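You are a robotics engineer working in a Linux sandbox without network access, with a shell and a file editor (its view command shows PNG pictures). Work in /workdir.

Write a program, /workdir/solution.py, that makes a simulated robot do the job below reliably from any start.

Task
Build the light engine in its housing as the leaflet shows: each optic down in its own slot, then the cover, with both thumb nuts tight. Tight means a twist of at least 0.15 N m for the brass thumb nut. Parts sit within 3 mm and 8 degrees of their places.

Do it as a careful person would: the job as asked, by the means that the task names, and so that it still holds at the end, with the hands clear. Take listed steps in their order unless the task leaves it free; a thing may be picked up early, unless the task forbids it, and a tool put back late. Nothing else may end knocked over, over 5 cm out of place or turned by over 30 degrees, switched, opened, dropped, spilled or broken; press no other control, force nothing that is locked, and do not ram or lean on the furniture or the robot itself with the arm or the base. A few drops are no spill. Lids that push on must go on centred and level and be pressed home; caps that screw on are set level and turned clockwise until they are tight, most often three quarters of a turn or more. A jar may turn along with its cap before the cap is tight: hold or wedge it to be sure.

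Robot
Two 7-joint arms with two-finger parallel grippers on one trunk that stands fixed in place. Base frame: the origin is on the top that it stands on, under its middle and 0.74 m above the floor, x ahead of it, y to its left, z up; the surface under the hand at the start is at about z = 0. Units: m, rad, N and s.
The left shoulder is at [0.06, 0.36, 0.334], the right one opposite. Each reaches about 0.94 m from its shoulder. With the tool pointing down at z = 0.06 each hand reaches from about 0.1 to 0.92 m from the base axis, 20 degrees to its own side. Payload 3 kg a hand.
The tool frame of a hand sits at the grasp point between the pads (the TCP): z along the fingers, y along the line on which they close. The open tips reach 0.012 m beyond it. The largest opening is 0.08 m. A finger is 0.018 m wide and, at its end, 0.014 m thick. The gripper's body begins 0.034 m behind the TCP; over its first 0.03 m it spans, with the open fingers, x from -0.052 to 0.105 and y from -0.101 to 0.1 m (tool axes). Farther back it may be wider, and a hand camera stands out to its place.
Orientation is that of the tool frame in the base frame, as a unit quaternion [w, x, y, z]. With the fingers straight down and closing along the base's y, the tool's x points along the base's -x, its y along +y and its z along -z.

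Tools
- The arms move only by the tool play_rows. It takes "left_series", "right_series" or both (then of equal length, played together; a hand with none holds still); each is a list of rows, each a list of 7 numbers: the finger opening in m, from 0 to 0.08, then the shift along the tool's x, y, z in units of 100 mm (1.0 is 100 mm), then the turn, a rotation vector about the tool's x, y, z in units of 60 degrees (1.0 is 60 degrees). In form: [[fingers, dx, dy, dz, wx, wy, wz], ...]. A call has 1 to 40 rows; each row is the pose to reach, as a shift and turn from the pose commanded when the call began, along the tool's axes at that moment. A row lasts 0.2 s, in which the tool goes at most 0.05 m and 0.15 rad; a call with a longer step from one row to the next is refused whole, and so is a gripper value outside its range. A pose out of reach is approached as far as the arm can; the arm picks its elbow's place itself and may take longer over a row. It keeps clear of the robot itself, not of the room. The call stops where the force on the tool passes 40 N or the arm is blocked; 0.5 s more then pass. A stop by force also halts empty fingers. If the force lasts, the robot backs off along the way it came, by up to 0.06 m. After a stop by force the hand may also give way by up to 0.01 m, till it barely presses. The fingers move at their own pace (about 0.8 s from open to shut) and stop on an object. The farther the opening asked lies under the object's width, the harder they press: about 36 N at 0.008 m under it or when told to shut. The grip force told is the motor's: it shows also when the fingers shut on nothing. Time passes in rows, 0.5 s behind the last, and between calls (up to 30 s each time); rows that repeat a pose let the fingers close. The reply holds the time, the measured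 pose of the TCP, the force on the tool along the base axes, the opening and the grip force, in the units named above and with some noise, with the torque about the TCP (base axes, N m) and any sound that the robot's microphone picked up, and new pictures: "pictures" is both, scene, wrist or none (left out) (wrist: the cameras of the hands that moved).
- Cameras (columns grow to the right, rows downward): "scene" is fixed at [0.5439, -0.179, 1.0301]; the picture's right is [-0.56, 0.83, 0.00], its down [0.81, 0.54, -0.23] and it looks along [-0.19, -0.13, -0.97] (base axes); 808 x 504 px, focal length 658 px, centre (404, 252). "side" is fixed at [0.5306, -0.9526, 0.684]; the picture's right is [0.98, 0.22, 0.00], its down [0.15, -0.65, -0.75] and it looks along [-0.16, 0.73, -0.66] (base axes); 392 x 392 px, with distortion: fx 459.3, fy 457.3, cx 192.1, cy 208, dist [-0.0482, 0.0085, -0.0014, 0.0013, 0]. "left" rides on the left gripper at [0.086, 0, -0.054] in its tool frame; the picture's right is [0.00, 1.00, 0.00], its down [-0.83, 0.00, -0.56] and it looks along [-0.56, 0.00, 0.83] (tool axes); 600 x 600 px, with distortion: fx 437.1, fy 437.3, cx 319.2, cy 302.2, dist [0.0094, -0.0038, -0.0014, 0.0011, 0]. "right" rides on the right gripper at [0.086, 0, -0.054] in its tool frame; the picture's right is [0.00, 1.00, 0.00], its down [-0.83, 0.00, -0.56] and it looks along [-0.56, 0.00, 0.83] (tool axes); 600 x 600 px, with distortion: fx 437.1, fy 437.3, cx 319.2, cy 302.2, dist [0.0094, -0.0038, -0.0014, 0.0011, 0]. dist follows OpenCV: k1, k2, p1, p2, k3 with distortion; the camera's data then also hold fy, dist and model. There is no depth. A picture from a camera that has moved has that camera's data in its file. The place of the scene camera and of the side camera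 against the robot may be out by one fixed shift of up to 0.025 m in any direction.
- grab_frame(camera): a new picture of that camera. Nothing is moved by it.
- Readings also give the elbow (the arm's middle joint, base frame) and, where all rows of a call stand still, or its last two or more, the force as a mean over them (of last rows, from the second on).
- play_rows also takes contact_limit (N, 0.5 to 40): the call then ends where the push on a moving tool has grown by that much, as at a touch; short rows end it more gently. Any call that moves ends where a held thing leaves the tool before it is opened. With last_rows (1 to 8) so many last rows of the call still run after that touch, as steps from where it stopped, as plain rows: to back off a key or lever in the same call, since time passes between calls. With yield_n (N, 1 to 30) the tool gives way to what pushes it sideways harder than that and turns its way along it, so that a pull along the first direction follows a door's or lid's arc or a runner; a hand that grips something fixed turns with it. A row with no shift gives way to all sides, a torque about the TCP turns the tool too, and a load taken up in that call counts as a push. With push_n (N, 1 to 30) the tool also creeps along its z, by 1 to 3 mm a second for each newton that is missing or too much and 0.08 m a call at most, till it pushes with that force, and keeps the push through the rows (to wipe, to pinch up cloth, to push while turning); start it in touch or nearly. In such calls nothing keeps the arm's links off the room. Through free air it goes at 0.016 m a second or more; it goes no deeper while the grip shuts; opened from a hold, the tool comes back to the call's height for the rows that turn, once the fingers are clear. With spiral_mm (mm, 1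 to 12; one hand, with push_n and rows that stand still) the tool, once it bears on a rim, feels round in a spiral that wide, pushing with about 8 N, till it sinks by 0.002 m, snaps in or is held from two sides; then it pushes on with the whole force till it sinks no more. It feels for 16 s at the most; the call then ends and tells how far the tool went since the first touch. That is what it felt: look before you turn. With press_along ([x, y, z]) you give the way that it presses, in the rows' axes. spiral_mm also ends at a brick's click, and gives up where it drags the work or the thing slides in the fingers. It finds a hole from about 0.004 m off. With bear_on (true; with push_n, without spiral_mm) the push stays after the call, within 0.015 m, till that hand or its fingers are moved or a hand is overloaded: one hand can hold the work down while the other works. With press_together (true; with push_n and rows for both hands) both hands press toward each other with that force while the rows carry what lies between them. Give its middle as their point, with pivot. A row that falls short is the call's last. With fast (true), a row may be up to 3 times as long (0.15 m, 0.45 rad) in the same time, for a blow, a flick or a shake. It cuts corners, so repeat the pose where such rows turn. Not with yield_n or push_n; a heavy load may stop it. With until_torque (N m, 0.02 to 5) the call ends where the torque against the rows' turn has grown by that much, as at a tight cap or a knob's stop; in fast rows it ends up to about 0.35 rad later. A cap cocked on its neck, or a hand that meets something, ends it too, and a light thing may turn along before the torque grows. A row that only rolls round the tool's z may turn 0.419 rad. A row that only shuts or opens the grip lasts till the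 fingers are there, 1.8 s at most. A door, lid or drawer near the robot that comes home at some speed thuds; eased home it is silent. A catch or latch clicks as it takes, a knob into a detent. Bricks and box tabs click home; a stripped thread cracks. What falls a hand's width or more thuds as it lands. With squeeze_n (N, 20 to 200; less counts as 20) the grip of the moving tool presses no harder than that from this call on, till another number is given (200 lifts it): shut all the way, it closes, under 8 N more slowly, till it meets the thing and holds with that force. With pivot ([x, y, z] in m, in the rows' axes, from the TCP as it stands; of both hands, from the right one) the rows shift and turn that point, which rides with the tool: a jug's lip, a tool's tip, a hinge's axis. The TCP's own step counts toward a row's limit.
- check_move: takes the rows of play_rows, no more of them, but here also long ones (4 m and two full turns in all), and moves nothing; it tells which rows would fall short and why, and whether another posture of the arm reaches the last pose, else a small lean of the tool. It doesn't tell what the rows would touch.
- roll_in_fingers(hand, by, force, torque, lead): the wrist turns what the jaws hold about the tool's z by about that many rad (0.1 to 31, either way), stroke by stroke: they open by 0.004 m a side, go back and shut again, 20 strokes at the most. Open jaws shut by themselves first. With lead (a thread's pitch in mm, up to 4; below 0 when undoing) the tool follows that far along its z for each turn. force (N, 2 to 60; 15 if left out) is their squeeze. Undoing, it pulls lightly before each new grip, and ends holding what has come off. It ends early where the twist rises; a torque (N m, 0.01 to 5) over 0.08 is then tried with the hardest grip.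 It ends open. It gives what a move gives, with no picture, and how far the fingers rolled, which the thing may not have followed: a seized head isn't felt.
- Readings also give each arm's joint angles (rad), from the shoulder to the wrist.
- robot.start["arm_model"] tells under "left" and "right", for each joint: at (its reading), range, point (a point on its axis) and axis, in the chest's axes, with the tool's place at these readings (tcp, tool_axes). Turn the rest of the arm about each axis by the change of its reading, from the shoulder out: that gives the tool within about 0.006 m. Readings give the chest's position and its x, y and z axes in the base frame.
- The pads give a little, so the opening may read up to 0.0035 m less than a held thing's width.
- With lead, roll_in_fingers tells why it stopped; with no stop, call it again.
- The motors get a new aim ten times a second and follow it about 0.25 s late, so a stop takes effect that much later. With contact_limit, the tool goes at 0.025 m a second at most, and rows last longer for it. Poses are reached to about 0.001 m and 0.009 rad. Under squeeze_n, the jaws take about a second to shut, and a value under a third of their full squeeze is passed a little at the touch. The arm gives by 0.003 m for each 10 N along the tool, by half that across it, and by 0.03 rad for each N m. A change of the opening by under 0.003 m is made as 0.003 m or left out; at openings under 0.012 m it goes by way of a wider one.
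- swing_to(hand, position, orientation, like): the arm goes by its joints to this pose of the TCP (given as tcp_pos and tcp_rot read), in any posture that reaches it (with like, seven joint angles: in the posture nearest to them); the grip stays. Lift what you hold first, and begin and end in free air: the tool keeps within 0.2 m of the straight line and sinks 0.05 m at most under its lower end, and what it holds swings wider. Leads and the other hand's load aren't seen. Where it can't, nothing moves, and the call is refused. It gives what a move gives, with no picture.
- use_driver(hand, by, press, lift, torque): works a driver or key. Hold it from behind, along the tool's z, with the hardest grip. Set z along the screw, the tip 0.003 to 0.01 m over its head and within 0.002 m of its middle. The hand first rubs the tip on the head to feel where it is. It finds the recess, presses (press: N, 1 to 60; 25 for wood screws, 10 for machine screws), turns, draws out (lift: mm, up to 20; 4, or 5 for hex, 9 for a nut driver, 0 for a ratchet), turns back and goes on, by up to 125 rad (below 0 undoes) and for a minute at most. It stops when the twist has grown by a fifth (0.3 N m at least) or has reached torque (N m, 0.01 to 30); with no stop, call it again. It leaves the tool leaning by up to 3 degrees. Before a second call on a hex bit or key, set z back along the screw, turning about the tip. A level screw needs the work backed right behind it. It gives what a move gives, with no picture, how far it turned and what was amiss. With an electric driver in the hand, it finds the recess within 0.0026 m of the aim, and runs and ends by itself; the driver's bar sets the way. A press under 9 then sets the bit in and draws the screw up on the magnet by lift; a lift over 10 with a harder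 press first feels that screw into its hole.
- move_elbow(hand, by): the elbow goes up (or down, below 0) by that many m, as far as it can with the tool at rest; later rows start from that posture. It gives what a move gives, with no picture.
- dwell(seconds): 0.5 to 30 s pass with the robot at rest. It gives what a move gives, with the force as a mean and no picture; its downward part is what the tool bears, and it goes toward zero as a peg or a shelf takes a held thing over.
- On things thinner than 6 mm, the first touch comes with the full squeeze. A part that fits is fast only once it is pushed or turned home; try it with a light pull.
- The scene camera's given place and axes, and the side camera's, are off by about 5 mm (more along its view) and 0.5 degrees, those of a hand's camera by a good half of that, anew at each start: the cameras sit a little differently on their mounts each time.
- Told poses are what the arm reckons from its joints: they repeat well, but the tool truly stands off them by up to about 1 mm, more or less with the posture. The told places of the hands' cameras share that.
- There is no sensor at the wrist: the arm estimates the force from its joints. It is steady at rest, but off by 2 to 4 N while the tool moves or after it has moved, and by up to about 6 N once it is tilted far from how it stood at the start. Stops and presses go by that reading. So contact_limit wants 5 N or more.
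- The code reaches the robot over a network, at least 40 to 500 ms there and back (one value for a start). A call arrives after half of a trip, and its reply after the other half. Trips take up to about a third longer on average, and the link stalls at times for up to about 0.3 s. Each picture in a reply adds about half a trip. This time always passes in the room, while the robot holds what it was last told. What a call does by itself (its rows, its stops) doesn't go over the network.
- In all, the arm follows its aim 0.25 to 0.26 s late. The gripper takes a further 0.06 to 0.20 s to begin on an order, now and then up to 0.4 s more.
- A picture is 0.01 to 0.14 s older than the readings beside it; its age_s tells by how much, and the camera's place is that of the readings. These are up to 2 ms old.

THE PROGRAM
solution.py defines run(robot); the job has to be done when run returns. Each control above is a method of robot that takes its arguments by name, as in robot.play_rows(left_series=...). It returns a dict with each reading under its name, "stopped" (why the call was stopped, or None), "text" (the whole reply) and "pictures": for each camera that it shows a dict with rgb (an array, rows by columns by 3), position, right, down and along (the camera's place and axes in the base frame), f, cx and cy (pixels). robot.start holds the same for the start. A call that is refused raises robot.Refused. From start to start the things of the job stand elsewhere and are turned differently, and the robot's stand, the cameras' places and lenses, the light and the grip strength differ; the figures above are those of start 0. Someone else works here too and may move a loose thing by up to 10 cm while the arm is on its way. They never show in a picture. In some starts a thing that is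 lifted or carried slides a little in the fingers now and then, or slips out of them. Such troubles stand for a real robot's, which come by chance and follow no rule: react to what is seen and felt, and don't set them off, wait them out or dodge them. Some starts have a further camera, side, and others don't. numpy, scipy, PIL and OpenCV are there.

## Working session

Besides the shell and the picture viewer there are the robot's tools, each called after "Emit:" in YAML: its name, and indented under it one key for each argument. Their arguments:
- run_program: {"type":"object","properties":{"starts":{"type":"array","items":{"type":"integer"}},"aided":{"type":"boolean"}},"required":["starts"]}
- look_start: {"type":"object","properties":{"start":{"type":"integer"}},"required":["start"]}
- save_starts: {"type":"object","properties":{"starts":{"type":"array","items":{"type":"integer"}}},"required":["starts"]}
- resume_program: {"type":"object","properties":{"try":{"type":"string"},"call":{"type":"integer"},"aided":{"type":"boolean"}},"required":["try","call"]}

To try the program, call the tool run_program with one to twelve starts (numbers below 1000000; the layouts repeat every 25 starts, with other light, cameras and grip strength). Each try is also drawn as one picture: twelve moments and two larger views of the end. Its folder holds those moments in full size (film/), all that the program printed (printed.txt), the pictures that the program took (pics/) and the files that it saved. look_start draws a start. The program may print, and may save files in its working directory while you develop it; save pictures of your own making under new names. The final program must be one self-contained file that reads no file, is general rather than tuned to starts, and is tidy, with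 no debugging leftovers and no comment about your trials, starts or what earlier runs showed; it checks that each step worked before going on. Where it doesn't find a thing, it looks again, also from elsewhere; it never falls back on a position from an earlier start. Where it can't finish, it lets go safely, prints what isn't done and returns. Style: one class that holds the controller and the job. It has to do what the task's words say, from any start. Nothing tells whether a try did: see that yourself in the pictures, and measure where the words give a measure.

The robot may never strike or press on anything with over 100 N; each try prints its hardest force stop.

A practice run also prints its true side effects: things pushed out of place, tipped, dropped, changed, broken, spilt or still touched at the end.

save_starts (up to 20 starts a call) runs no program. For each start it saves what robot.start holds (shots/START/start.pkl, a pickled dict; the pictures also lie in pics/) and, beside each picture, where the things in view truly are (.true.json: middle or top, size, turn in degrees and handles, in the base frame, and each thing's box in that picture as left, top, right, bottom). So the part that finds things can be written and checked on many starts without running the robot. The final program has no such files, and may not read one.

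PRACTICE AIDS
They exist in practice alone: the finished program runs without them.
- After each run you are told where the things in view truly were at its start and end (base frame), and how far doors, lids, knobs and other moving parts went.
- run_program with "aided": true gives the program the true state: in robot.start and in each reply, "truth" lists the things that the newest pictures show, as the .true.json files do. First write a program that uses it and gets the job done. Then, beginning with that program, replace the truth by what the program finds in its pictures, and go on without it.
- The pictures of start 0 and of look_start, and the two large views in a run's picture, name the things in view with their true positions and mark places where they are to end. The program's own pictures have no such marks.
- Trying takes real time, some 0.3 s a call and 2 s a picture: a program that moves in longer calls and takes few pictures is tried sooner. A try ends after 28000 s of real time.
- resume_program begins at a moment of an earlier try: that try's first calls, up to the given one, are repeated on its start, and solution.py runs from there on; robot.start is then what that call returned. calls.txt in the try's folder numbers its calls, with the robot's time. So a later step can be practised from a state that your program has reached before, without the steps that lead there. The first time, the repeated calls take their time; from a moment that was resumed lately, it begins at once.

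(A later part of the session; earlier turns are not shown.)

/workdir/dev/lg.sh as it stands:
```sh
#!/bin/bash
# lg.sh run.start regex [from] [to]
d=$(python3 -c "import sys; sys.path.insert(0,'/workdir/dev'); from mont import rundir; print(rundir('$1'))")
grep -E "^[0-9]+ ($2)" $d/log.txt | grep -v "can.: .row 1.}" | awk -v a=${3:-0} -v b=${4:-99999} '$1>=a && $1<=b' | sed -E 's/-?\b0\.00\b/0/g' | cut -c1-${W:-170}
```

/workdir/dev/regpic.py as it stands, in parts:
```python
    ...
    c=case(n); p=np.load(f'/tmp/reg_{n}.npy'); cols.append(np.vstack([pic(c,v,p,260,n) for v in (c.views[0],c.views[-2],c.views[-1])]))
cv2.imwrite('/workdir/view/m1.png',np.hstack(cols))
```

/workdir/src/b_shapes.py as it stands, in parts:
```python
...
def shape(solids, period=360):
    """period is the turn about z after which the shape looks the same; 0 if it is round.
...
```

Emit:
run_program:
  starts: [200,202,205,207,211,213,217,219,220,221,222,224]

```text
start 200: the program ran to its end; ended at 2197 s after 862 calls; force stops 0; side effects: none; picture: runs/062_start200/film.png
truly, at the start (base frame, m): ultraviolet filter middle [0.593, -0.366, 0.027], turned -55.0 degrees; lens array middle [0.514, -0.421, 0.027], turned -55.0 degrees; lens array middle [0.578, -0.457, 0.027], turned -55.0 degrees; polarising converter middle [0.657, -0.402, 0.027], turned -55.0 degrees; condenser middle [0.499, -0.512, 0.027], turned -55.0 degrees; yellow colour splitter middle [0.552, -0.475, 0.027], turned -55.0 degrees; pink colour splitter middle [0.54, -0.403, 0.027], turned -55.0 degrees; fold mirror middle [0.462, -0.458, 0.027], turned -55.0 degrees; fold mirror middle [0.631, -0.42, 0.027], turned -55.0 degrees; fold mirror middle [0.619, -0.348, 0.027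], turned -55.0 degrees; relay lens middle [0.566, -0.384, 0.027], turned -55.0 degrees; blue picture panel middle [0.604, -0.438, 0.034], turned -55.0 degrees; green picture panel middle [0.488, -0.439, 0.034], turned -55.0 degrees; red picture panel middle [0.526, -0.493, 0.034], turned -55.0 degrees; cross prism middle [0.211, -0.432, 0.017], turned -13.0 degrees; flanged objective middle [0.327, -0.057, 0.02], turned 4.0 degrees
truly, at the end (base frame, m): ultraviolet filter middle [0.279, -0.1, 0.031], turned 44.0 degrees; lens array middle [0.297, -0.117, 0.031], turned 45.0 degrees; lens array middle [0.313, -0.134, 0.031], turned 45.0 degrees; polarising converter middle [0.331, -0.151, 0.031], turned 45.0 degrees; condenser middle [0.349, -0.169, 0.031], turned 45.0 degrees; yellow colour splitter middle [0.379, -0.199, 0.031], turned -90.0 degrees; pink colour splitter middle [0.416, -0.237, 0.031], turned -90.0 degrees; fold mirror middle [0.331, -0.247, 0.031], turned -90.0 degrees; fold mirror middle [0.454, -0.275, 0.031], turned -90.0 degrees; fold mirror middle [0.406, -0.322, 0.031], turned 0.0 degrees; relay lens middle [0.43, -0.299, 0.031], turned -45.0 degrees; blue picture panel middle [0.351, -0.268, 0.038], turned -135.0 degrees; green picture panel middle [0.386, -0.268, 0.038], turned -45.0 degrees; red picture panel middle [0.386, -0.302, 0.038], turned 45.0 degrees; cross prism middle [0.368, -0.285, 0.029], turned 45.0 degrees; flanged objective middle [0.331, -0.322, 0.032], turned -45.0 degrees
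All optics sit in their slots, the cover is on and both thumb nuts are tight.

start 202: the program ran to its end; ended at 1848 s after 749 calls; force stops 0; side effects: none; picture: runs/062_start202/film.png
truly, at the start (base frame, m): ultraviolet filter middle [0.504, -0.415, 0.027], turned -68.0 degrees; lens array middle [0.415, -0.451, 0.027], turned -68.0 degrees; lens array middle [0.469, -0.5, 0.027], turned -68.0 degrees; polarising converter middle [0.558, -0.465, 0.027], turned -68.0 degrees; condenser middle [0.38, -0.536, 0.027], turned -68.0 degrees; yellow colour splitter middle [0.439, -0.512, 0.027], turned -68.0 degrees; pink colour splitter middle [0.444, -0.439, 0.027], turned -68.0 degrees; fold mirror middle [0.355, -0.474, 0.027], turned -68.0 degrees; fold mirror middle [0.528, -0.477, 0.027], turned -68.0 degrees; fold mirror middle [0.534, -0.404, 0.027], turned -68.0 degrees; relay lens middle [0.474, -0.427, 0.027], turned -68.0 degrees; blue picture panel middle [0.499, -0.489, 0.034], turned -68.0 degrees; green picture panel middle [0.385, -0.463, 0.034], turned -68.0 degrees; red picture panel middle [0.409, -0.524, 0.034], turned -68.0 degrees; cross prism middle [0.512, -0.19, 0.017], turned -15.0 degrees; flanged objective middle [0.538, -0.257, 0.02], turned 114.0 degrees
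truly, at the end (base frame, m): ultraviolet filter middle [0.279, -0.099, 0.031], turned 45.0 degrees; lens array middle [0.297, -0.117, 0.031], turned 45.0 degrees; lens array middle [0.313, -0.134, 0.031], turned 45.0 degrees; polarising converter middle [0.33, -0.15, 0.031], turned 45.0 degrees; condenser middle [0.349, -0.169, 0.031], turned 45.0 degrees; yellow colour splitter middle [0.379, -0.199, 0.031], turned -90.0 degrees; pink colour splitter middle [0.417, -0.237, 0.031], turned -90.0 degrees; fold mirror middle [0.331, -0.247, 0.031], turned 90.0 degrees; fold mirror middle [0.454, -0.274, 0.031], turned -90.0 degrees; fold mirror middle [0.406, -0.322, 0.031], turned 0.0 degrees; relay lens middle [0.43, -0.299, 0.031], turned -44.0 degrees; blue picture panel middle [0.352, -0.268, 0.038], turned -135.0 degrees; green picture panel middle [0.385, -0.268, 0.038], turned -45.0 degrees; red picture panel middle [0.386, -0.302, 0.038], turned 45.0 degrees; cross prism middle [0.369, -0.285, 0.029], turned 45.0 degrees; flanged objective middle [0.331, -0.322, 0.032], turned -45.0 degrees
All optics sit in their slots, the cover is on and both thumb nuts are tight.

start 205: the program ran to its end; ended at 2212 s after 948 calls; force stops 2, the hardest at 42 N; side effects: none; picture: runs/062_start205/film.png
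truly, at the start (base frame, m): ultraviolet filter middle [0.408, -0.374, 0.027], turned -27.0 degrees; lens array middle [0.364, -0.459, 0.027], turned -27.0 degrees; lens array middle [0.438, -0.461, 0.027], turned -27.0 degrees; polarising converter middle [0.481, -0.375, 0.027], turned -27.0 degrees; condenser middle [0.394, -0.546, 0.027], turned -27.0 degrees; yellow colour splitter middle [0.423, -0.489, 0.027], turned -27.0 degrees; pink colour splitter middle [0.379, -0.43, 0.027], turned -27.0 degrees; fold mirror middle [0.335, -0.516, 0.027], turned -27.0 degrees; fold mirror middle [0.467, -0.404, 0.027], turned -27.0 degrees; fold mirror middle [0.423, -0.345, 0.027], turned -27.0 degrees; relay lens middle [0.393, -0.402, 0.027], turned -27.0 degrees; blue picture panel middle [0.452, -0.432, 0.034], turned -27.0 degrees; green picture panel middle [0.35, -0.487, 0.034], turned -27.0 degrees; red picture panel middle [0.408, -0.518, 0.034], turned -27.0 degrees; cross prism middle [0.17, -0.277, 0.017], turned -159.0 degrees; flanged objective middle [0.266, -0.366, 0.02], turned -5.0 degrees
truly, at the end (base frame, m): ultraviolet filter middle [0.209, -0.029, 0.031], turned 45.0 degrees; lens array middle [0.226, -0.046, 0.031], turned -135.0 degrees; lens array middle [0.243, -0.063, 0.031], turned 45.0 degrees; polarising converter middle [0.26, -0.08, 0.031], turned 45.0 degrees; condenser middle [0.278, -0.099, 0.031], turned 45.0 degrees; yellow colour splitter middle [0.309, -0.129, 0.031], turned 90.0 degrees; pink colour splitter middle [0.346, -0.166, 0.031], turned 90.0 degrees; fold mirror middle [0.26, -0.177, 0.031], turned 90.0 degrees; fold mirror middle [0.384, -0.203, 0.031], turned 90.0 degrees; fold mirror middle [0.336, -0.252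, 0.031], turned 0.0 degrees; relay lens middle [0.359, -0.228, 0.031], turned -45.0 degrees; blue picture panel middle [0.281, -0.197, 0.038], turned 45.0 degrees; green picture panel middle [0.315, -0.197, 0.038], turned -45.0 degrees; red picture panel middle [0.315, -0.231, 0.038], turned 45.0 degrees; cross prism middle [0.298, -0.214, 0.029], turned 135.0 degrees; flanged objective middle [0.261, -0.252, 0.032], turned -45.0 degrees
All optics sit in their slots, the cover is on and both thumb nuts are tight.

start 207: the program ran to its end; ended at 1830 s after 738 calls; force stops 0; side effects: none; picture: runs/062_start207/film.png
truly, at the start (base frame, m): ultraviolet filter middle [0.567, -0.426, 0.027], turned -66.0 degrees; lens array middle [0.48, -0.466, 0.027], turned -66.0 degrees; lens array middle [0.536, -0.513, 0.027], turned -66.0 degrees; polarising converter middle [0.623, -0.473, 0.027], turned -66.0 degrees; condenser middle [0.449, -0.553, 0.027], turned -66.0 degrees; yellow colour splitter middle [0.507, -0.526, 0.027], turned -66.0 degrees; pink colour splitter middle [0.509, -0.453, 0.027], turned -66.0 degrees; fold mirror middle [0.421, -0.493, 0.027], turned -66.0 degrees; fold mirror middle [0.594, -0.486, 0.027], turned -66.0 degrees; fold mirror middle [0.596, -0.413, 0.027], turned -66.0 degrees; relay lens middle [0.538, -0.44, 0.027], turned -66.0 degrees; blue picture panel middle [0.565, -0.5, 0.034], turned -66.0 degrees; green picture panel middle [0.45, -0.479, 0.034], turned -66.0 degrees; red picture panel middle [0.478, -0.539, 0.034], turned -66.0 degrees; cross prism middle [0.317, -0.425, 0.017], turned 119.0 degrees; flanged objective middle [0.275, -0.362, 0.02], turned 3.0 degrees
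truly, at the end (base frame, m): ultraviolet filter middle [0.279, -0.1, 0.031], turned 45.0 degrees; lens array middle [0.296, -0.117, 0.031], turned 45.0 degrees; lens array middle [0.313, -0.134, 0.031], turned 45.0 degrees; polarising converter middle [0.33, -0.151, 0.031], turned 45.0 degrees; condenser middle [0.348, -0.169, 0.031], turned 45.0 degrees; yellow colour splitter middle [0.379, -0.199, 0.031], turned -90.0 degrees; pink colour splitter middle [0.417, -0.237, 0.031], turned -90.0 degrees; fold mirror middle [0.331, -0.248, 0.031], turned -90.0 degrees; fold mirror middle [0.454, -0.274, 0.031], turned -90.0 degrees; fold mirror middle [0.406, -0.323, 0.031], turned 0.0 degrees; relay lens middle [0.43, -0.299, 0.031], turned -45.0 degrees; blue picture panel middle [0.351, -0.268, 0.038], turned -135.0 degrees; green picture panel middle [0.386, -0.268, 0.038], turned -45.0 degrees; red picture panel middle [0.385, -0.302, 0.038], turned 45.0 degrees; cross prism middle [0.369, -0.285, 0.029], turned 135.0 degrees; flanged objective middle [0.331, -0.322, 0.032], turned -45.0 degrees
All optics sit in their slots, the cover is on and both thumb nuts are tight.

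start 211: the program ran to its end; ended at 2121 s after 884 calls; force stops 0; side effects: none; picture: runs/062_start211/film.png
truly, at the start (base frame, m): ultraviolet filter middle [0.545, -0.289, 0.027], turned -48.0 degrees; lens array middle [0.473, -0.353, 0.027], turned -48.0 degrees; lens array middle [0.541, -0.381, 0.027], turned -48.0 degrees; polarising converter middle [0.612, -0.317, 0.027], turned -48.0 degrees; condenser middle [0.469, -0.445, 0.027], turned -48.0 degrees; yellow colour splitter middle [0.517, -0.403, 0.027], turned -48.0 degrees; pink colour splitter middle [0.497, -0.332, 0.027], turned -48.0 degrees; fold mirror middle [0.425, -0.396, 0.027], turned -48.0 degrees; fold mirror middle [0.589, -0.339, 0.027], turned -48.0 degrees; fold mirror middle [0.568, -0.268, 0.027], turned -48.0 degrees; relay lens middle [0.521, -0.311, 0.027], turned -48.0 degrees; blue picture panel middle [0.565, -0.36, 0.034], turned -48.0 degrees; green picture panel middle [0.449, -0.375, 0.034], turned -48.0 degrees; red picture panel middle [0.493, -0.424, 0.034], turned -48.0 degrees; cross prism middle [0.349, -0.375, 0.017], turned -9.0 degrees; flanged objective middle [0.356, -0.05, 0.02], turned -139.0 degrees
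truly, at the end (base frame, m): ultraviolet filter middle [0.209, -0.029, 0.031], turned 45.0 degrees; lens array middle [0.226, -0.046, 0.031], turned 45.0 degrees; lens array middle [0.242, -0.063, 0.031], turned 45.0 degrees; polarising converter middle [0.259, -0.08, 0.031], turned 45.0 degrees; condenser middle [0.278, -0.098, 0.031], turned 45.0 degrees; yellow colour splitter middle [0.308, -0.129, 0.031], turned -90.0 degrees; pink colour splitter middle [0.346, -0.166, 0.031], turned -90.0 degrees; fold mirror middle [0.26, -0.177, 0.031], turned -90.0 degrees; fold mirror middle [0.383, -0.203, 0.031], turned -90.0 degrees; fold mirror middle [0.336, -0.251, 0.031], turned 0.0 degrees; relay lens middle [0.359, -0.228, 0.031], turned -45.0 degrees; blue picture panel middle [0.281, -0.197, 0.038], turned 45.0 degrees; green picture panel middle [0.315, -0.197, 0.038], turned -45.0 degrees; red picture panel middle [0.315, -0.231, 0.038], turned 45.0 degrees; cross prism middle [0.298, -0.214, 0.029], turned 45.0 degrees; flanged objective middle [0.26, -0.251, 0.032], turned -45.0 degrees
All optics sit in their slots, the cover is on and both thumb nuts are tight.

start 213: the program ran to its end; ended at 1993 s after 818 calls; force stops 0; side effects: none; picture: runs/062_start213/film.png
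truly, at the start (base frame, m): ultraviolet filter middle [0.562, -0.328, 0.027], turned -59.0 degrees; lens array middle [0.48, -0.377, 0.027], turned -59.0 degrees; lens array middle [0.541, -0.417, 0.027], turned -59.0 degrees; polarising converter middle [0.623, -0.367, 0.027], turned -59.0 degrees; condenser middle [0.459, -0.467, 0.027], turned -59.0 degrees; yellow colour splitter middle [0.514, -0.434, 0.027], turned -59.0 degrees; pink colour splitter middle [0.507, -0.361, 0.027], turned -59.0 degrees; fold mirror middle [0.425, -0.411, 0.027], turned -59.0 degrees; fold mirror middle [0.596, -0.384, 0.027], turned -59.0 degrees; fold mirror middle [0.589, -0.311, 0.027], turned -59.0 degrees; relay lens middle [0.534, -0.344, 0.027], turned -59.0 degrees; blue picture panel middle [0.569, -0.401, 0.034], turned -59.0 degrees; green picture panel middle [0.452, -0.394, 0.034], turned -59.0 degrees; red picture panel middle [0.487, -0.45, 0.034], turned -59.0 degrees; cross prism middle [0.45, -0.115, 0.017], turned -63.0 degrees; flanged objective middle [0.056, 0.098, 0.02], turned -177.0 degrees
truly, at the end (base frame, m): ultraviolet filter middle [0.244, -0.064, 0.031], turned 45.0 degrees; lens array middle [0.261, -0.081, 0.031], turned 45.0 degrees; lens array middle [0.278, -0.098, 0.031], turned 45.0 degrees; polarising converter middle [0.295, -0.115, 0.031], turned 45.0 degrees; condenser middle [0.313, -0.134, 0.031], turned 45.0 degrees; yellow colour splitter middle [0.343, -0.164, 0.031], turned -90.0 degrees; pink colour splitter middle [0.381, -0.201, 0.031], turned -90.0 degrees; fold mirror middle [0.295, -0.212, 0.031], turned -90.0 degrees; fold mirror middle [0.419, -0.239, 0.031], turned -90.0 degrees; fold mirror middle [0.371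, -0.287, 0.031], turned 0.0 degrees; relay lens middle [0.395, -0.263, 0.031], turned -45.0 degrees; blue picture panel middle [0.316, -0.232, 0.038], turned 45.0 degrees; green picture panel middle [0.35, -0.232, 0.038], turned -45.0 degrees; red picture panel middle [0.35, -0.266, 0.038], turned 45.0 degrees; cross prism middle [0.333, -0.25, 0.029], turned -45.0 degrees; flanged objective middle [0.295, -0.287, 0.032], turned -45.0 degrees
All optics sit in their slots, the cover is on and both thumb nuts are tight.

start 217: the program ran to its end; ended at 1759 s after 757 calls; force stops 1, the hardest at 40 N; side effects: none; picture: runs/062_start217/film.png
truly, at the start (base frame, m): ultraviolet filter middle [0.598, -0.373, 0.027], turned -52.0 degrees; lens array middle [0.522, -0.431, 0.027], turned -52.0 degrees; lens array middle [0.588, -0.464, 0.027], turned -52.0 degrees; polarising converter middle [0.664, -0.405, 0.027], turned -52.0 degrees; condenser middle [0.512, -0.523, 0.027], turned -52.0 degrees; yellow colour splitter middle [0.563, -0.484, 0.027], turned -52.0 degrees; pink colour splitter middle [0.547, -0.412, 0.027], turned -52.0 degrees; fold mirror middle [0.472, -0.471, 0.027], turned -52.0 degrees; fold mirror middle [0.638, -0.425, 0.027], turned -52.0 degrees; fold mirror middle [0.623, -0.353, 0.027], turned -52.0 degrees; relay lens middle [0.573, -0.392, 0.027], turned -52.0 degrees; blue picture panel middle [0.613, -0.444, 0.034], turned -52.0 degrees; green picture panel middle [0.497, -0.451, 0.034], turned -52.0 degrees; red picture panel middle [0.537, -0.503, 0.034], turned -52.0 degrees; cross prism middle [0.254, -0.345, 0.017], turned 71.0 degrees; flanged objective middle [0.207, -0.203, 0.02],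 turned 166.0 degrees
truly, at the end (base frame, m): ultraviolet filter middle [0.279, -0.1, 0.031], turned 45.0 degrees; lens array middle [0.296, -0.117, 0.031], turned 45.0 degrees; lens array middle [0.313, -0.133, 0.031], turned 45.0 degrees; polarising converter middle [0.33, -0.151, 0.031], turned 45.0 degrees; condenser middle [0.348, -0.169, 0.031], turned 45.0 degrees; yellow colour splitter middle [0.379, -0.199, 0.031], turned -90.0 degrees; pink colour splitter middle [0.417, -0.237, 0.031], turned -90.0 degrees; fold mirror middle [0.331, -0.248, 0.031], turned -90.0 degrees; fold mirror middle [0.454, -0.275, 0.031], turned -90.0 degrees; fold mirror middle [0.406, -0.323, 0.031], turned 0.0 degrees; relay lens middle [0.43, -0.299, 0.031], turned -45.0 degrees; blue picture panel middle [0.351, -0.269, 0.038], turned 45.0 degrees; green picture panel middle [0.385, -0.268, 0.038], turned -45.0 degrees; red picture panel middle [0.385, -0.302, 0.038], turned 45.0 degrees; cross prism middle [0.368, -0.285, 0.029], turned 45.0 degrees; flanged objective middle [0.331, -0.323, 0.032], turned -45.0 degrees
All optics sit in their slots, the cover is on and both thumb nuts are tight.

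start 219: the program ran to its end; ended at 1756 s after 772 calls; force stops 0; side effects: none; picture: runs/062_start219/film.png
truly, at the start (base frame, m): ultraviolet filter middle [0.585, -0.369, 0.027], turned -41.0 degrees; lens array middle [0.523, -0.442, 0.027], turned -41.0 degrees; lens array middle [0.593, -0.461, 0.027], turned -41.0 degrees; polarising converter middle [0.656, -0.388, 0.027], turned -41.0 degrees; condenser middle [0.531, -0.533, 0.027], turned -41.0 degrees; yellow colour splitter middle [0.573, -0.485, 0.027], turned -41.0 degrees; pink colour splitter middle [0.543, -0.418, 0.027], turned -41.0 degrees; fold mirror middle [0.481, -0.49, 0.027], turned -41.0 degrees; fold mirror middle [0.635, -0.412, 0.027], turned -41.0 degrees; fold mirror middle [0.606, -0.345, 0.027], turned -41.0 degrees; relay lens middle [0.564, -0.393, 0.027], turned -41.0 degrees; blue picture panel middle [0.614, -0.437, 0.034], turned -41.0 degrees; green picture panel middle [0.502, -0.466, 0.034], turned -41.0 degrees; red picture panel middle [0.552, -0.509, 0.034], turned -41.0 degrees; cross prism middle [0.525, -0.228, 0.017], turned -114.0 degrees; flanged objective middle [0.327, -0.44, 0.02], turned -29.0 degrees
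truly, at the end (base frame, m): ultraviolet filter middle [0.28, -0.1, 0.031], turned 45.0 degrees; lens array middle [0.297, -0.117, 0.031], turned 45.0 degrees; lens array middle [0.313, -0.133, 0.031], turned 45.0 degrees; polarising converter middle [0.331, -0.151, 0.031], turned 45.0 degrees; condenser middle [0.349, -0.169, 0.031], turned 45.0 degrees; yellow colour splitter middle [0.379, -0.2, 0.031], turned -90.0 degrees; pink colour splitter middle [0.416, -0.237, 0.031], turned -90.0 degrees; fold mirror middle [0.331, -0.247, 0.031], turned -90.0 degrees; fold mirror middle [0.454, -0.275, 0.031], turned -90.0 degrees; fold mirror middle [0.406, -0.323, 0.031], turned 0.0 degrees; relay lens middle [0.43, -0.299, 0.031], turned -45.0 degrees; blue picture panel middle [0.351, -0.268, 0.038], turned 45.0 degrees; green picture panel middle [0.386, -0.268, 0.038], turned -45.0 degrees; red picture panel middle [0.385, -0.302, 0.038], turned 45.0 degrees; cross prism middle [0.369, -0.285, 0.029], turned -135.0 degrees; flanged objective middle [0.331, -0.323, 0.032], turned -45.0 degrees
All optics sit in their slots, the cover is on and both thumb nuts are tight.

start 220: the program ran to its end; ended at 1540 s after 744 calls; force stops 0; side effects: none; picture: runs/062_start220/film.png
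truly, at the start (base frame, m): ultraviolet filter middle [0.554, -0.346, 0.027], turned -36.0 degrees; lens array middle [0.497, -0.424, 0.027], turned -36.0 degrees; lens array middle [0.57, -0.436, 0.027], turned -36.0 degrees; polarising converter middle [0.626, -0.358, 0.027], turned -36.0 degrees; condenser middle [0.514, -0.514, 0.027], turned -36.0 degrees; yellow colour splitter middle [0.551, -0.462, 0.027], turned -36.0 degrees; pink colour splitter middle [0.516, -0.398, 0.027], turned -36.0 degrees; fold mirror middle [0.46, -0.476, 0.027], turned -36.0 degrees; fold mirror middle [0.607, -0.384, 0.027], turned -36.0 degrees; fold mirror middle [0.572, -0.32, 0.027], turned -36.0 degrees; relay lens middle [0.535, -0.372, 0.027], turned -36.0 degrees; blue picture panel middle [0.588, -0.41, 0.034], turned -36.0 degrees; green picture panel middle [0.479, -0.45, 0.034], turned -36.0 degrees; red picture panel middle [0.532, -0.488, 0.034], turned -36.0 degrees; cross prism middle [0.209, -0.331, 0.017], turned 3.0 degrees; flanged objective middle [0.476, -0.178, 0.02], turned -134.0 degrees
truly, at the end (base frame, m): ultraviolet filter middle [0.28, -0.1, 0.031], turned 45.0 degrees; lens array middle [0.297, -0.117, 0.031], turned 45.0 degrees; lens array middle [0.313, -0.133, 0.031], turned 45.0 degrees; polarising converter middle [0.331, -0.151, 0.031], turned 45.0 degrees; condenser middle [0.349, -0.169, 0.031], turned 45.0 degrees; yellow colour splitter middle [0.379, -0.2, 0.031], turned 90.0 degrees; pink colour splitter middle [0.417, -0.236, 0.031], turned -90.0 degrees; fold mirror middle [0.331, -0.247, 0.031], turned 90.0 degrees; fold mirror middle [0.454, -0.274, 0.031], turned -90.0 degrees; fold mirror middle [0.406, -0.323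, 0.031], turned 0.0 degrees; relay lens middle [0.43, -0.299, 0.031], turned -45.0 degrees; blue picture panel middle [0.351, -0.268, 0.038], turned 45.0 degrees; green picture panel middle [0.385, -0.268, 0.038], turned -45.0 degrees; red picture panel middle [0.386, -0.302, 0.038], turned 45.0 degrees; cross prism middle [0.368, -0.285, 0.029], turned 45.0 degrees; flanged objective middle [0.331, -0.322, 0.032], turned -45.0 degrees
All optics sit in their slots, the cover is on and both thumb nuts are tight.

start 221: the program ran to its end; ended at 2286 s after 831 calls; force stops 0; side effects: none; picture: runs/062_start221/film.png
truly, at the start (base frame, m): ultraviolet filter middle [0.596, -0.426, 0.027], turned -69.0 degrees; lens array middle [0.507, -0.461, 0.027], turned -69.0 degrees; lens array middle [0.561, -0.511, 0.027], turned -69.0 degrees; polarising converter middle [0.65, -0.475, 0.027], turned -69.0 degrees; condenser middle [0.472, -0.546, 0.027], turned -69.0 degrees; yellow colour splitter middle [0.531, -0.522, 0.027], turned -69.0 degrees; pink colour splitter middle [0.537, -0.449, 0.027], turned -69.0 degrees; fold mirror middle [0.448, -0.484, 0.027], turned -69.0 degrees; fold mirror middle [0.621, -0.487, 0.027], turned -69.0 degrees; fold mirror middle [0.626, -0.414, 0.027], turned -69.0 degrees; relay lens middle [0.567, -0.437, 0.027], turned -69.0 degrees; blue picture panel middle [0.591, -0.499, 0.034], turned -69.0 degrees; green picture panel middle [0.477, -0.473, 0.034], turned -69.0 degrees; red picture panel middle [0.501, -0.534, 0.034], turned -69.0 degrees; cross prism middle [0.535, -0.213, 0.017], turned -78.0 degrees; flanged objective middle [0.15, -0.257, 0.02], turned 70.0 degrees
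truly, at the end (base frame, m): ultraviolet filter middle [0.28, -0.1, 0.031], turned 45.0 degrees; lens array middle [0.297, -0.117, 0.031], turned 45.0 degrees; lens array middle [0.314, -0.134, 0.031], turned 45.0 degrees; polarising converter middle [0.33, -0.151, 0.031], turned 45.0 degrees; condenser middle [0.349, -0.169, 0.031], turned 45.0 degrees; yellow colour splitter middle [0.379, -0.199, 0.031], turned -90.0 degrees; pink colour splitter middle [0.417, -0.236, 0.031], turned -90.0 degrees; fold mirror middle [0.331, -0.247, 0.031], turned 90.0 degrees; fold mirror middle [0.454, -0.274, 0.031], turned -90.0 degrees; fold mirror middle [0.406, -0.323, 0.031], turned 0.0 degrees; relay lens middle [0.43, -0.298, 0.031], turned -45.0 degrees; blue picture panel middle [0.352, -0.268, 0.038], turned -135.0 degrees; green picture panel middle [0.385, -0.268, 0.038], turned -45.0 degrees; red picture panel middle [0.386, -0.302, 0.038], turned 45.0 degrees; cross prism middle [0.368, -0.285, 0.029], turned -45.0 degrees; flanged objective middle [0.331, -0.322, 0.032], turned -45.0 degrees
All optics sit in their slots, the cover is on and both thumb nuts are tight.

start 222: the program ran to its end; ended at 1628 s after 748 calls; force stops 0; side effects: none; picture: runs/062_start222/film.png
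truly, at the start (base frame, m): ultraviolet filter middle [0.526, -0.386, 0.027], turned -48.0 degrees; lens array middle [0.455, -0.45, 0.027], turned -48.0 degrees; lens array middle [0.523, -0.478, 0.027], turned -48.0 degrees; polarising converter middle [0.594, -0.413, 0.027], turned -48.0 degrees; condenser middle [0.452, -0.542, 0.027], turned -48.0 degrees; yellow colour splitter middle [0.499, -0.499, 0.027], turned -48.0 degrees; pink colour splitter middle [0.479, -0.429, 0.027], turned -48.0 degrees; fold mirror middle [0.407, -0.493, 0.027], turned -48.0 degrees; fold mirror middle [0.57, -0.435, 0.027], turned -48.0 degrees; fold mirror middle [0.55, -0.365, 0.027], turned -48.0 degrees; relay lens middle [0.502, -0.408, 0.027], turned -48.0 degrees; blue picture panel middle [0.547, -0.456, 0.034], turned -48.0 degrees; green picture panel middle [0.431, -0.472, 0.034], turned -48.0 degrees; red picture panel middle [0.476, -0.521, 0.034], turned -48.0 degrees; cross prism middle [0.258, -0.213, 0.017], turned 112.0 degrees; flanged objective middle [0.156, -0.143, 0.02], turned -44.0 degrees
truly, at the end (base frame, m): ultraviolet filter middle [0.279, -0.1, 0.031], turned 45.0 degrees; lens array middle [0.297, -0.117, 0.031], turned 45.0 degrees; lens array middle [0.314, -0.134, 0.031], turned 45.0 degrees; polarising converter middle [0.331, -0.151, 0.031], turned 45.0 degrees; condenser middle [0.349, -0.169, 0.031], turned 45.0 degrees; yellow colour splitter middle [0.379, -0.2, 0.031], turned -90.0 degrees; pink colour splitter middle [0.416, -0.237, 0.031], turned -90.0 degrees; fold mirror middle [0.331, -0.247, 0.031], turned -90.0 degrees; fold mirror middle [0.454, -0.274, 0.031], turned -90.0 degrees; fold mirror middle [0.406, -0.323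, 0.031], turned 0.0 degrees; relay lens middle [0.43, -0.299, 0.031], turned -45.0 degrees; blue picture panel middle [0.352, -0.268, 0.038], turned 45.0 degrees; green picture panel middle [0.386, -0.268, 0.038], turned -45.0 degrees; red picture panel middle [0.386, -0.302, 0.038], turned 45.0 degrees; cross prism middle [0.368, -0.285, 0.029], turned 135.0 degrees; flanged objective middle [0.331, -0.323, 0.032], turned -45.0 degrees
All optics sit in their slots, the cover is on and both thumb nuts are tight.

start 224: the program ran to its end; ended at 1751 s after 753 calls; force stops 0; side effects: none; picture: runs/062_start224/film.png
truly, at the start (base frame, m): ultraviolet filter middle [0.611, -0.422, 0.027], turned -77.0 degrees; lens array middle [0.517, -0.443, 0.027], turned -77.0 degrees; lens array middle [0.563, -0.501, 0.027], turned -77.0 degrees; polarising converter middle [0.656, -0.48, 0.027], turned -77.0 degrees; condenser middle [0.469, -0.522, 0.027], turned -77.0 degrees; yellow colour splitter middle [0.531, -0.508, 0.027], turned -77.0 degrees; pink colour splitter middle [0.548, -0.436, 0.027], turned -77.0 degrees; fold mirror middle [0.454, -0.457, 0.027], turned -77.0 degrees; fold mirror middle [0.625, -0.487, 0.027], turned -77.0 degrees; fold mirror middle [0.642, -0.415, 0.027], turned -77.0 degrees; relay lens middle [0.579, -0.429, 0.027], turned -77.0 degrees; blue picture panel middle [0.594, -0.494, 0.034], turned -77.0 degrees; green picture panel middle [0.486, -0.45, 0.034], turned -77.0 degrees; red picture panel middle [0.5, -0.515, 0.034], turned -77.0 degrees; cross prism middle [0.143, -0.239, 0.017], turned 139.0 degrees; flanged objective middle [0.17, -0.159, 0.02], turned 59.0 degrees
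truly, at the end (base frame, m): ultraviolet filter middle [0.279, -0.1, 0.031], turned 45.0 degrees; lens array middle [0.296, -0.117, 0.031], turned 45.0 degrees; lens array middle [0.313, -0.133, 0.031], turned 45.0 degrees; polarising converter middle [0.33, -0.151, 0.031], turned 44.0 degrees; condenser middle [0.349, -0.169, 0.031], turned 45.0 degrees; yellow colour splitter middle [0.379, -0.2, 0.031], turned -90.0 degrees; pink colour splitter middle [0.416, -0.237, 0.031], turned -90.0 degrees; fold mirror middle [0.331, -0.248, 0.031], turned -90.0 degrees; fold mirror middle [0.454, -0.275, 0.031], turned -90.0 degrees; fold mirror middle [0.405, -0.323, 0.031], turned 0.0 degrees; relay lens middle [0.43, -0.298, 0.031], turned -45.0 degrees; blue picture panel middle [0.351, -0.268, 0.038], turned -135.0 degrees; green picture panel middle [0.385, -0.268, 0.038], turned -45.0 degrees; red picture panel middle [0.385, -0.302, 0.038], turned -135.0 degrees; cross prism middle [0.369, -0.285, 0.029], turned -45.0 degrees; flanged objective middle [0.331, -0.323, 0.032], turned -45.0 degrees
All optics sit in their slots, the cover is on and both thumb nuts are tight.
```

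```bash
cd /workdir; for d in runs/062_start*; do echo "== ${d#*start}: $(grep -h 'SETBACK\|clearing\|leant\|passed its\|REFUSED\|unwind\|jam' $d/log.txt | cut -c1-110 | tr '\n' ';' | cut -c1-600)"; done; ls runs/062_start200 runs/062_start200/film | head -30; ls dev
```

```text
== 200: 111 unwind [-0.871, -0.412, 1.346, 2.862, 0.548, 0.602, -1.112] [-45.16 124.56 -27.90];205 unwind [-0.581, -0.464, 1.166, 2.902, 0.649, 0.738, -0.572] [-58.48 122.32 -29.92];297 unwind [-0.766, -0.068, 1.145, 2.705, -0.082, 0.602, -0.597] [-7.36 18.67 -0.62];368 unwind [-0.288, -0.204, 1.103, 2.793, 0.232, 0.628, -0.457] [-42.13 43.17 -5.92];396 unwind [-0.176, -0.208, 1.127, 2.786, 0.274, 0.641, -0.361] [-49.32 39.26 -5.99];444 unwind [-0.531, -0.311, 1.321, 2.78, 0.419, 0.656, -0.656] [-65.49 75.37 -15.89];533 unwind [-0.518, -1.052, 0.806, 2.695, 0.529, 1.438, -1.218] [-50.25 234.32 -86.07]
== 202: 175 unwind [-0.574, -0.468, 1.166, 2.906, 0.654, 0.733, -0.567] [-59.68 122.79 -30.14];269 unwind [-0.874, -0.084, 1.265, 2.707, -0.054, 0.6, -0.616] [-10.26 24.10 -1.45];320 unwind [-0.195, -0.197, 1.082, 2.798, 0.248, 0.623, -0.398] [-43.20 39.30 -6.21];345 unwind [-0.332, -0.234, 1.166, 2.798, 0.295, 0.628, -0.497] [-50.88 51.12 -8.33];371 unwind [-0.159, -0.201, 1.114, 2.789, 0.269, 0.632, -0.346] [-47.23 37.06 -5.63];419 unwind [-0.396, -0.216, 1.155, 2.791, 0.251, 0.627, -0.536] [-42.81 50.06 -7.09];485 unwind [-0.517, -1.051, 0.808, 2.697, 0.529, 1.44, -1.216] [-50.89 233.78 -86.35];
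== 205: 207 unwind [0.129, -0.367, 1.021, 2.96, -0.148, 0.641, -0.888] [-88.66 45.99 -15.82];325 unwind [-0.251, -0.337, 1.199, 2.875, 0.337, 0.485, -1.482] [-78.05 68.49 -17.15];389 STOP stopped in row 16 (right hand): the force on the tool passed its limit at 42 N (the readings are from;397 unwind [0.15, -0.072, 1.014, 2.717, 0.138, 0.641, -0.003] [-19.49 8.02 -1.35];444 unwind [-0.15, -0.204, 1.173, 2.773, 0.305, 0.646, -0.309] [-52.68 35.64 -6.23];752 unwind [0.037, -0.119, 1.082, 2.74, 0.192, 0.644, -0.108] [-32.10 16.63 -2.62];778 STOP stopped in row 14 (right hand): the force on the tool passed
== 207: 268 unwind [-0.649, -0.051, 1.021, 2.705, -0.113, 0.606, -0.579] [-5.11 12.66 -0.24];315 unwind [-0.175, -0.19, 1.051, 2.794, 0.237, 0.63, -0.398] [-40.91 37.89 -5.17];340 unwind [-0.246, -0.197, 1.059, 2.798, 0.222, 0.621, -0.449] [-39.93 41.29 -4.87];365 unwind [-0.147, -0.192, 1.091, 2.786, 0.251, 0.639, -0.342] [-44.65 35.93 -4.86];412 unwind [-0.529, -0.321, 1.326, 2.782, 0.435, 0.658, -0.665] [-67.50 78.12 -17.04];535 unwind [-0.45, -1.002, 0.763, 2.702, 0.475, 1.407, -1.157] [-52.36 214.46 -72.12];
== 211: 66 SETBACK the prism is not where it was;624 SETBACK the arm was stopped while it carried the cover;
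== 213: 356 unwind [-0.209, -0.227, 1.175, 2.786, 0.325, 0.644, -0.393] [-54.94 43.49 -8.18];428 unwind [-0.335, -0.271, 1.251, 2.784, 0.375, 0.656, -0.487] [-63.85 56.09 -11.97];630 unwind [-0.569, 0.686, 1.728, 2.197, -0.909, 1.094, -2.065] [169.86 -87.28 -67.76];663 unwind [-1.909, 0.913, 2.569, 2.728, -0.468, 1.447, -0.047] [107.61 -123.29 -36.63];738 unwind [0.054, -0.164, 1.11, 2.864, 0.408, 0.379, -2.639] [-46.99 24.62 -4.21];
== 217: 85 unwind [-0.92, -0.368, 1.326, 2.834, 0.557, 0.658, -0.653] [-35.10 113.05 -22.21];203 unwind [-1.126, -0.328, 1.363, 2.761, 0.438, 0.672, -0.705] [-17.50 104.53 -17.53];329 unwind [-0.396, -0.318, 1.325, 2.782, 0.456, 0.667, -0.548] [-77.37 68.12 -17.01];355 unwind [-0.482, -0.333, 1.344, 2.777, 0.464, 0.679, -0.628] [-75.96 76.48 -17.89];383 unwind [-0.325, -0.298, 1.306, 2.775, 0.447, 0.677, -0.483] [-75.61 59.68 -14.92];431 unwind [-0.635, -0.532, 1.482, 2.754, 0.728, 0.771, -0.874] [-113.63 126.25 -46.98];518 SETBACK the cover slipped out of the fingers;536 unwind [-1.072, 0.826, 2.262,
== 219: 103 unwind [-0.674, -0.321, 1.0, 2.861, 0.267, 0.604, -0.993] [-22.50 85.31 -12.31];197 unwind [-0.906, -0.182, 1.093, 2.775, 0.175, 0.621, -0.506] [-8.53 53.66 -4.49];310 unwind [-0.438, -0.377, 1.382, 2.775, 0.548, 0.698, -0.613] [-92.23 80.27 -23.10];338 unwind [-0.433, -0.286, 1.281, 2.784, 0.382, 0.654, -0.562] [-63.57 65.59 -13.17];366 unwind [-0.283, -0.264, 1.255, 2.779, 0.38, 0.66, -0.438] [-65.67 51.16 -10.96];392 unwind [-0.351, -0.161, 1.011, 2.787, 0.117, 0.604, -0.506] [-27.21 36.47 -3.41];417 unwind [-0.518, -0.297, 1.304, 2.784, 0.394, 0.646, -0.635] [-62.53 72.21 -13.89];668 S
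== 220: 269 unwind [-0.951, -0.197, 1.143, 2.777, 0.213, 0.621, -0.531] [-8.71 59.68 -5.46];389 unwind [-0.344, -0.276, 1.26, 2.787, 0.379, 0.649, -0.492] [-66.41 57.85 -12.09];439 unwind [-0.248, -0.229, 1.208, 2.779, 0.321, 0.651, -0.389] [-56.35 43.94 -8.51];577 unwind [-0.483, -1.025, 0.784, 2.7, 0.501, 1.421, -1.185] [-51.49 223.77 -78.22];670 unwind [-0.037, -0.201, 1.086, 2.89, 0.483, 0.387, -2.515] [-51.24 36.68 -6.62];
== 221: 65 SETBACK the prism is not where it was;195 SETBACK the mirror slipped out of the fingers;262 SETBACK the mirror slipped out of the fingers;327 unwind [-1.075, -0.274, 1.299, 2.766, 0.351, 0.651, -0.635] [-14.47 86.51 -12.43];
== 222: 82 unwind [-0.665, -0.326, 1.14, 2.944, 0.342, 0.431, -1.447] [-34.82 92.56 -15.80];196 unwind [-1.14, -0.354, 1.389, 2.759, 0.475, 0.677, -0.721] [-18.83 113.59 -20.50];312 unwind [-0.183, -0.187, 1.058, 2.791, 0.23, 0.632, -0.393] [-40.13 36.63 -4.75];359 unwind [-0.326, -0.298, 1.311, 2.775, 0.44, 0.674, -0.478] [-75.78 59.32 -14.72];411 unwind [-0.405, -0.227, 1.164, 2.793, 0.267, 0.62, -0.543] [-45.09 52.73 -7.97];
== 224: 229 unwind [-1.965, 0.178, 2.037, 2.766, -0.386, 0.654, -0.103] [6.20 -53.53 -4.36];320 unwind [-0.581, -0.161, 1.127, 2.763, 0.103, 0.6, -0.602] [-23.68 42.44 -3.59];345 unwind [-0.377, -0.305, 1.299, 2.782, 0.44, 0.672, -0.543] [-72.67 64.98 -15.13];373 unwind [-0.503, -0.382, 1.382, 2.773, 0.543, 0.703, -0.684] [-87.92 87.04 -24.15];399 unwind [-1.262, 0.188, 2.084, 2.786, -0.335, 0.649, 0.089] [42.06 -36.23 -4.93];424 unwind [-0.421, -0.18, 1.094, 2.784, 0.147, 0.609, -0.527] [-32.17 43.09 -4.41];449 unwind [-0.599, -0.407, 1.417, 2.765, 0.569, 0.71, -0.763] [-88.12 98.14 -27.95];
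runs/062_start200:
calls.txt
film
film.png
log.txt
pics
printed.txt
rec.pkl
snap.pkl
solution.py

runs/062_start200/film:
00_0s.png
01_50s.png
02_103s.png
03_206s.png
04_325s.png
05_500s.png
06_730s.png
07_905s.png
08_1124s.png
09_1468s.png
10_1877s.png
11_2197s.png
_blob.py
_rate.py
base.py
blob.py
cal0.py
cal2.py
cal3.py
cal4.py
cal5.py
cal6.npy
cal6.pkl
cam.py
cases
cov.py
cs.py
drops.py
dry.py
dry2.sh
dry3.py
dry4.sh
dry5.py
dry6.py
dry7.py
dry8.sh
ed.py
elb.py
fk.py
full.py
hooks.py
knurl.py
lay.py
layouts.pkl
leaf.py
lg.sh
mkcases.py
mont.py
neg.py
nuts.py
o2.py
o3.py
o4.py
off.py
ortho.py
rec.py
reg.py
regpic.py
show.py
six.py
t1.py
t10.py
t11.py
t11.sh
t12.py
t13.py
t14.py
t15.py
t16.py
t2.py
t3.py
t4.py
t5.py
t6.py
t7.py
t8.py
t9.py
w2.py
w3.py
why.py
x1.py
x10.py
x11.py
x12.py
x2.py
x20.py
x21.py
x22.py
x23.py
x24.py
x25.py
x3.py
x4.py
x5.py
x6.py
x7.py
x8.py
x9.py
zerr.py
```

```bash
cd /workdir; for d in runs/062_start*; do x="$(grep -h 'SETBACK\|clearing\|leant\|REFUSED\| jam' $d/log.txt | cut -c1-100 | tr '\n' ';' | cut -c1-500)"; [ -n "$x" ] && echo "== ${d#*start}: $x"; done; W=230 dev/lg.sh 62.211 "." 600 626 | cut -c1-230; python3 -c "
from PIL import Image
print(Image.open('/workdir/runs/062_start200/film/11_2197s.png').size)"; cat dev/nuts.py | head -30
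```

```text
== 200: 634 SETBACK the nut is not where it was;
== 211: 66 SETBACK the prism is not where it was;624 SETBACK the arm was stopped while it carried the cover;
== 217: 518 SETBACK the cover slipped out of the fingers;675 SETBACK the nut slipped out of the fingers;
== 219: 668 SETBACK the nut slipped out of the fingers;
== 221: 65 SETBACK the prism is not where it was;195 SETBACK the mirror slipped out of the fingers;262 SETBACK the mirror slipped out of the fingers;
606 locate cover 0.90 546 [207.06 135.21 0 | 0 0 49.44] [-0.33 -0.84 0 | 0 0 -0.08]
606 gauged 0.94 390 2 [0.12 0.08 0 | 0 0 -0.07]
610 closing 11.20 11.60 [-0.10 0.10 -0.10]
611 closing 8.00 9.90 [0 0 0.10]
612 gripped 9.50 [1.50 -0.30 1.70] [-0.70 0.50 -0.50 | 0.10 0.05 -0.02]
614 short (row 9: the arm would meet the other arm; short by 0.013 m and 0.0 rad; another posture of the arm reaches the last pose
615 short (row 9: the arm would meet the other arm; short by 0.013 m and 0.0 rad; another posture of the arm reaches the last pose
617 short (row 8: the arm would meet the other arm; short by 0.005 m and 0.017 rad; another posture of the arm reaches the last po
618 short (row 5: the arm would meet the other arm; short by 0.055 m and 0.244 rad; another posture of the arm reaches the last po
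622 lowered -0.30 [0.49 -0.05 0.30 | 0.14 0.03 0.16] [1.70 1.10 4.10] [-0.391, 0.269, 0.079, 2.957]
624 SETBACK the arm was stopped while it carried the cover
(640, 400)
import glob,re,sys,numpy as np
rows=[]
for f in sorted(sum((glob.glob('/workdir/runs/%03d_start*/log.txt'%int(r)) for r in sys.argv[2:]),[])):
    cur=None
    for l in open(f):
        m=re.match(r'(\d+) option (\w+) nut .* (\[[^\[]*\])$',l)
        if m: cur=[f.split('/')[-2].replace('_start','.')[1:]+':'+m[1],m[2][0],eval(m[3])[1],eval(m[3])[3],[]]; rows.append(cur)
        m=re.match(r'\d+ roll (\S+) (\d+)',l)
        if m: r=(float(m[1]),int(m[2]))
        m=re.match(r'\d+ nut .*\| \S+ \S+ (\S+)\] (\[[^\[]*\])$',l)
        if m and cur: j=eval(m[2]); cur[4].append((*r,j[2],j[4],j[6],float(m[1])))
rows=[r for r in rows if r[4]]
rows.sort(key=lambda r:-max(abs(x[2]) for x in r[4]))
print(len(rows))
for r in rows[:int(sys.argv[1])]+rows[-6:]: print(*r[:4],' | '.join('%.1f/%d j3 %.1f j5 %.1f j7 %.1f y%.0f'%x for x in r[4][:3]))
```

```bash
cd /workdir; cat > dev/ends.py <<'E'
# ends.py RUN -> view/m1.png : last moment of each try, enlarged round the brass nuts
import sys,glob,cv2,numpy as np
tiles=[]
for d in sorted(glob.glob('/workdir/runs/%03d_start*'%int(sys.argv[1]))):
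    im=cv2.imread(sorted(glob.glob(d+'/film/*.png'))[-1]); first=cv2.imread(sorted(glob.glob(d+'/film/*.png'))[0])
    h,w=im.shape[:2]; t=cv2.resize(im[h//2-110:h//2+130,w//2-160:w//2+160],(480,360),interpolation=cv2.INTER_CUBIC)
    cv2.putText(t,d.split('start')[1],(4,20),0,.7,(0,0,255),2); tiles.append(t)
while len(tiles)%3: tiles.append(0*tiles[0])
cv2.imwrite('/workdir/view/m1.png',np.vstack([np.hstack(tiles[i:i+3]) for i in range(0,len(tiles),3)]))
E
python3 dev/ends.py 62
```

```text
(no output)
```

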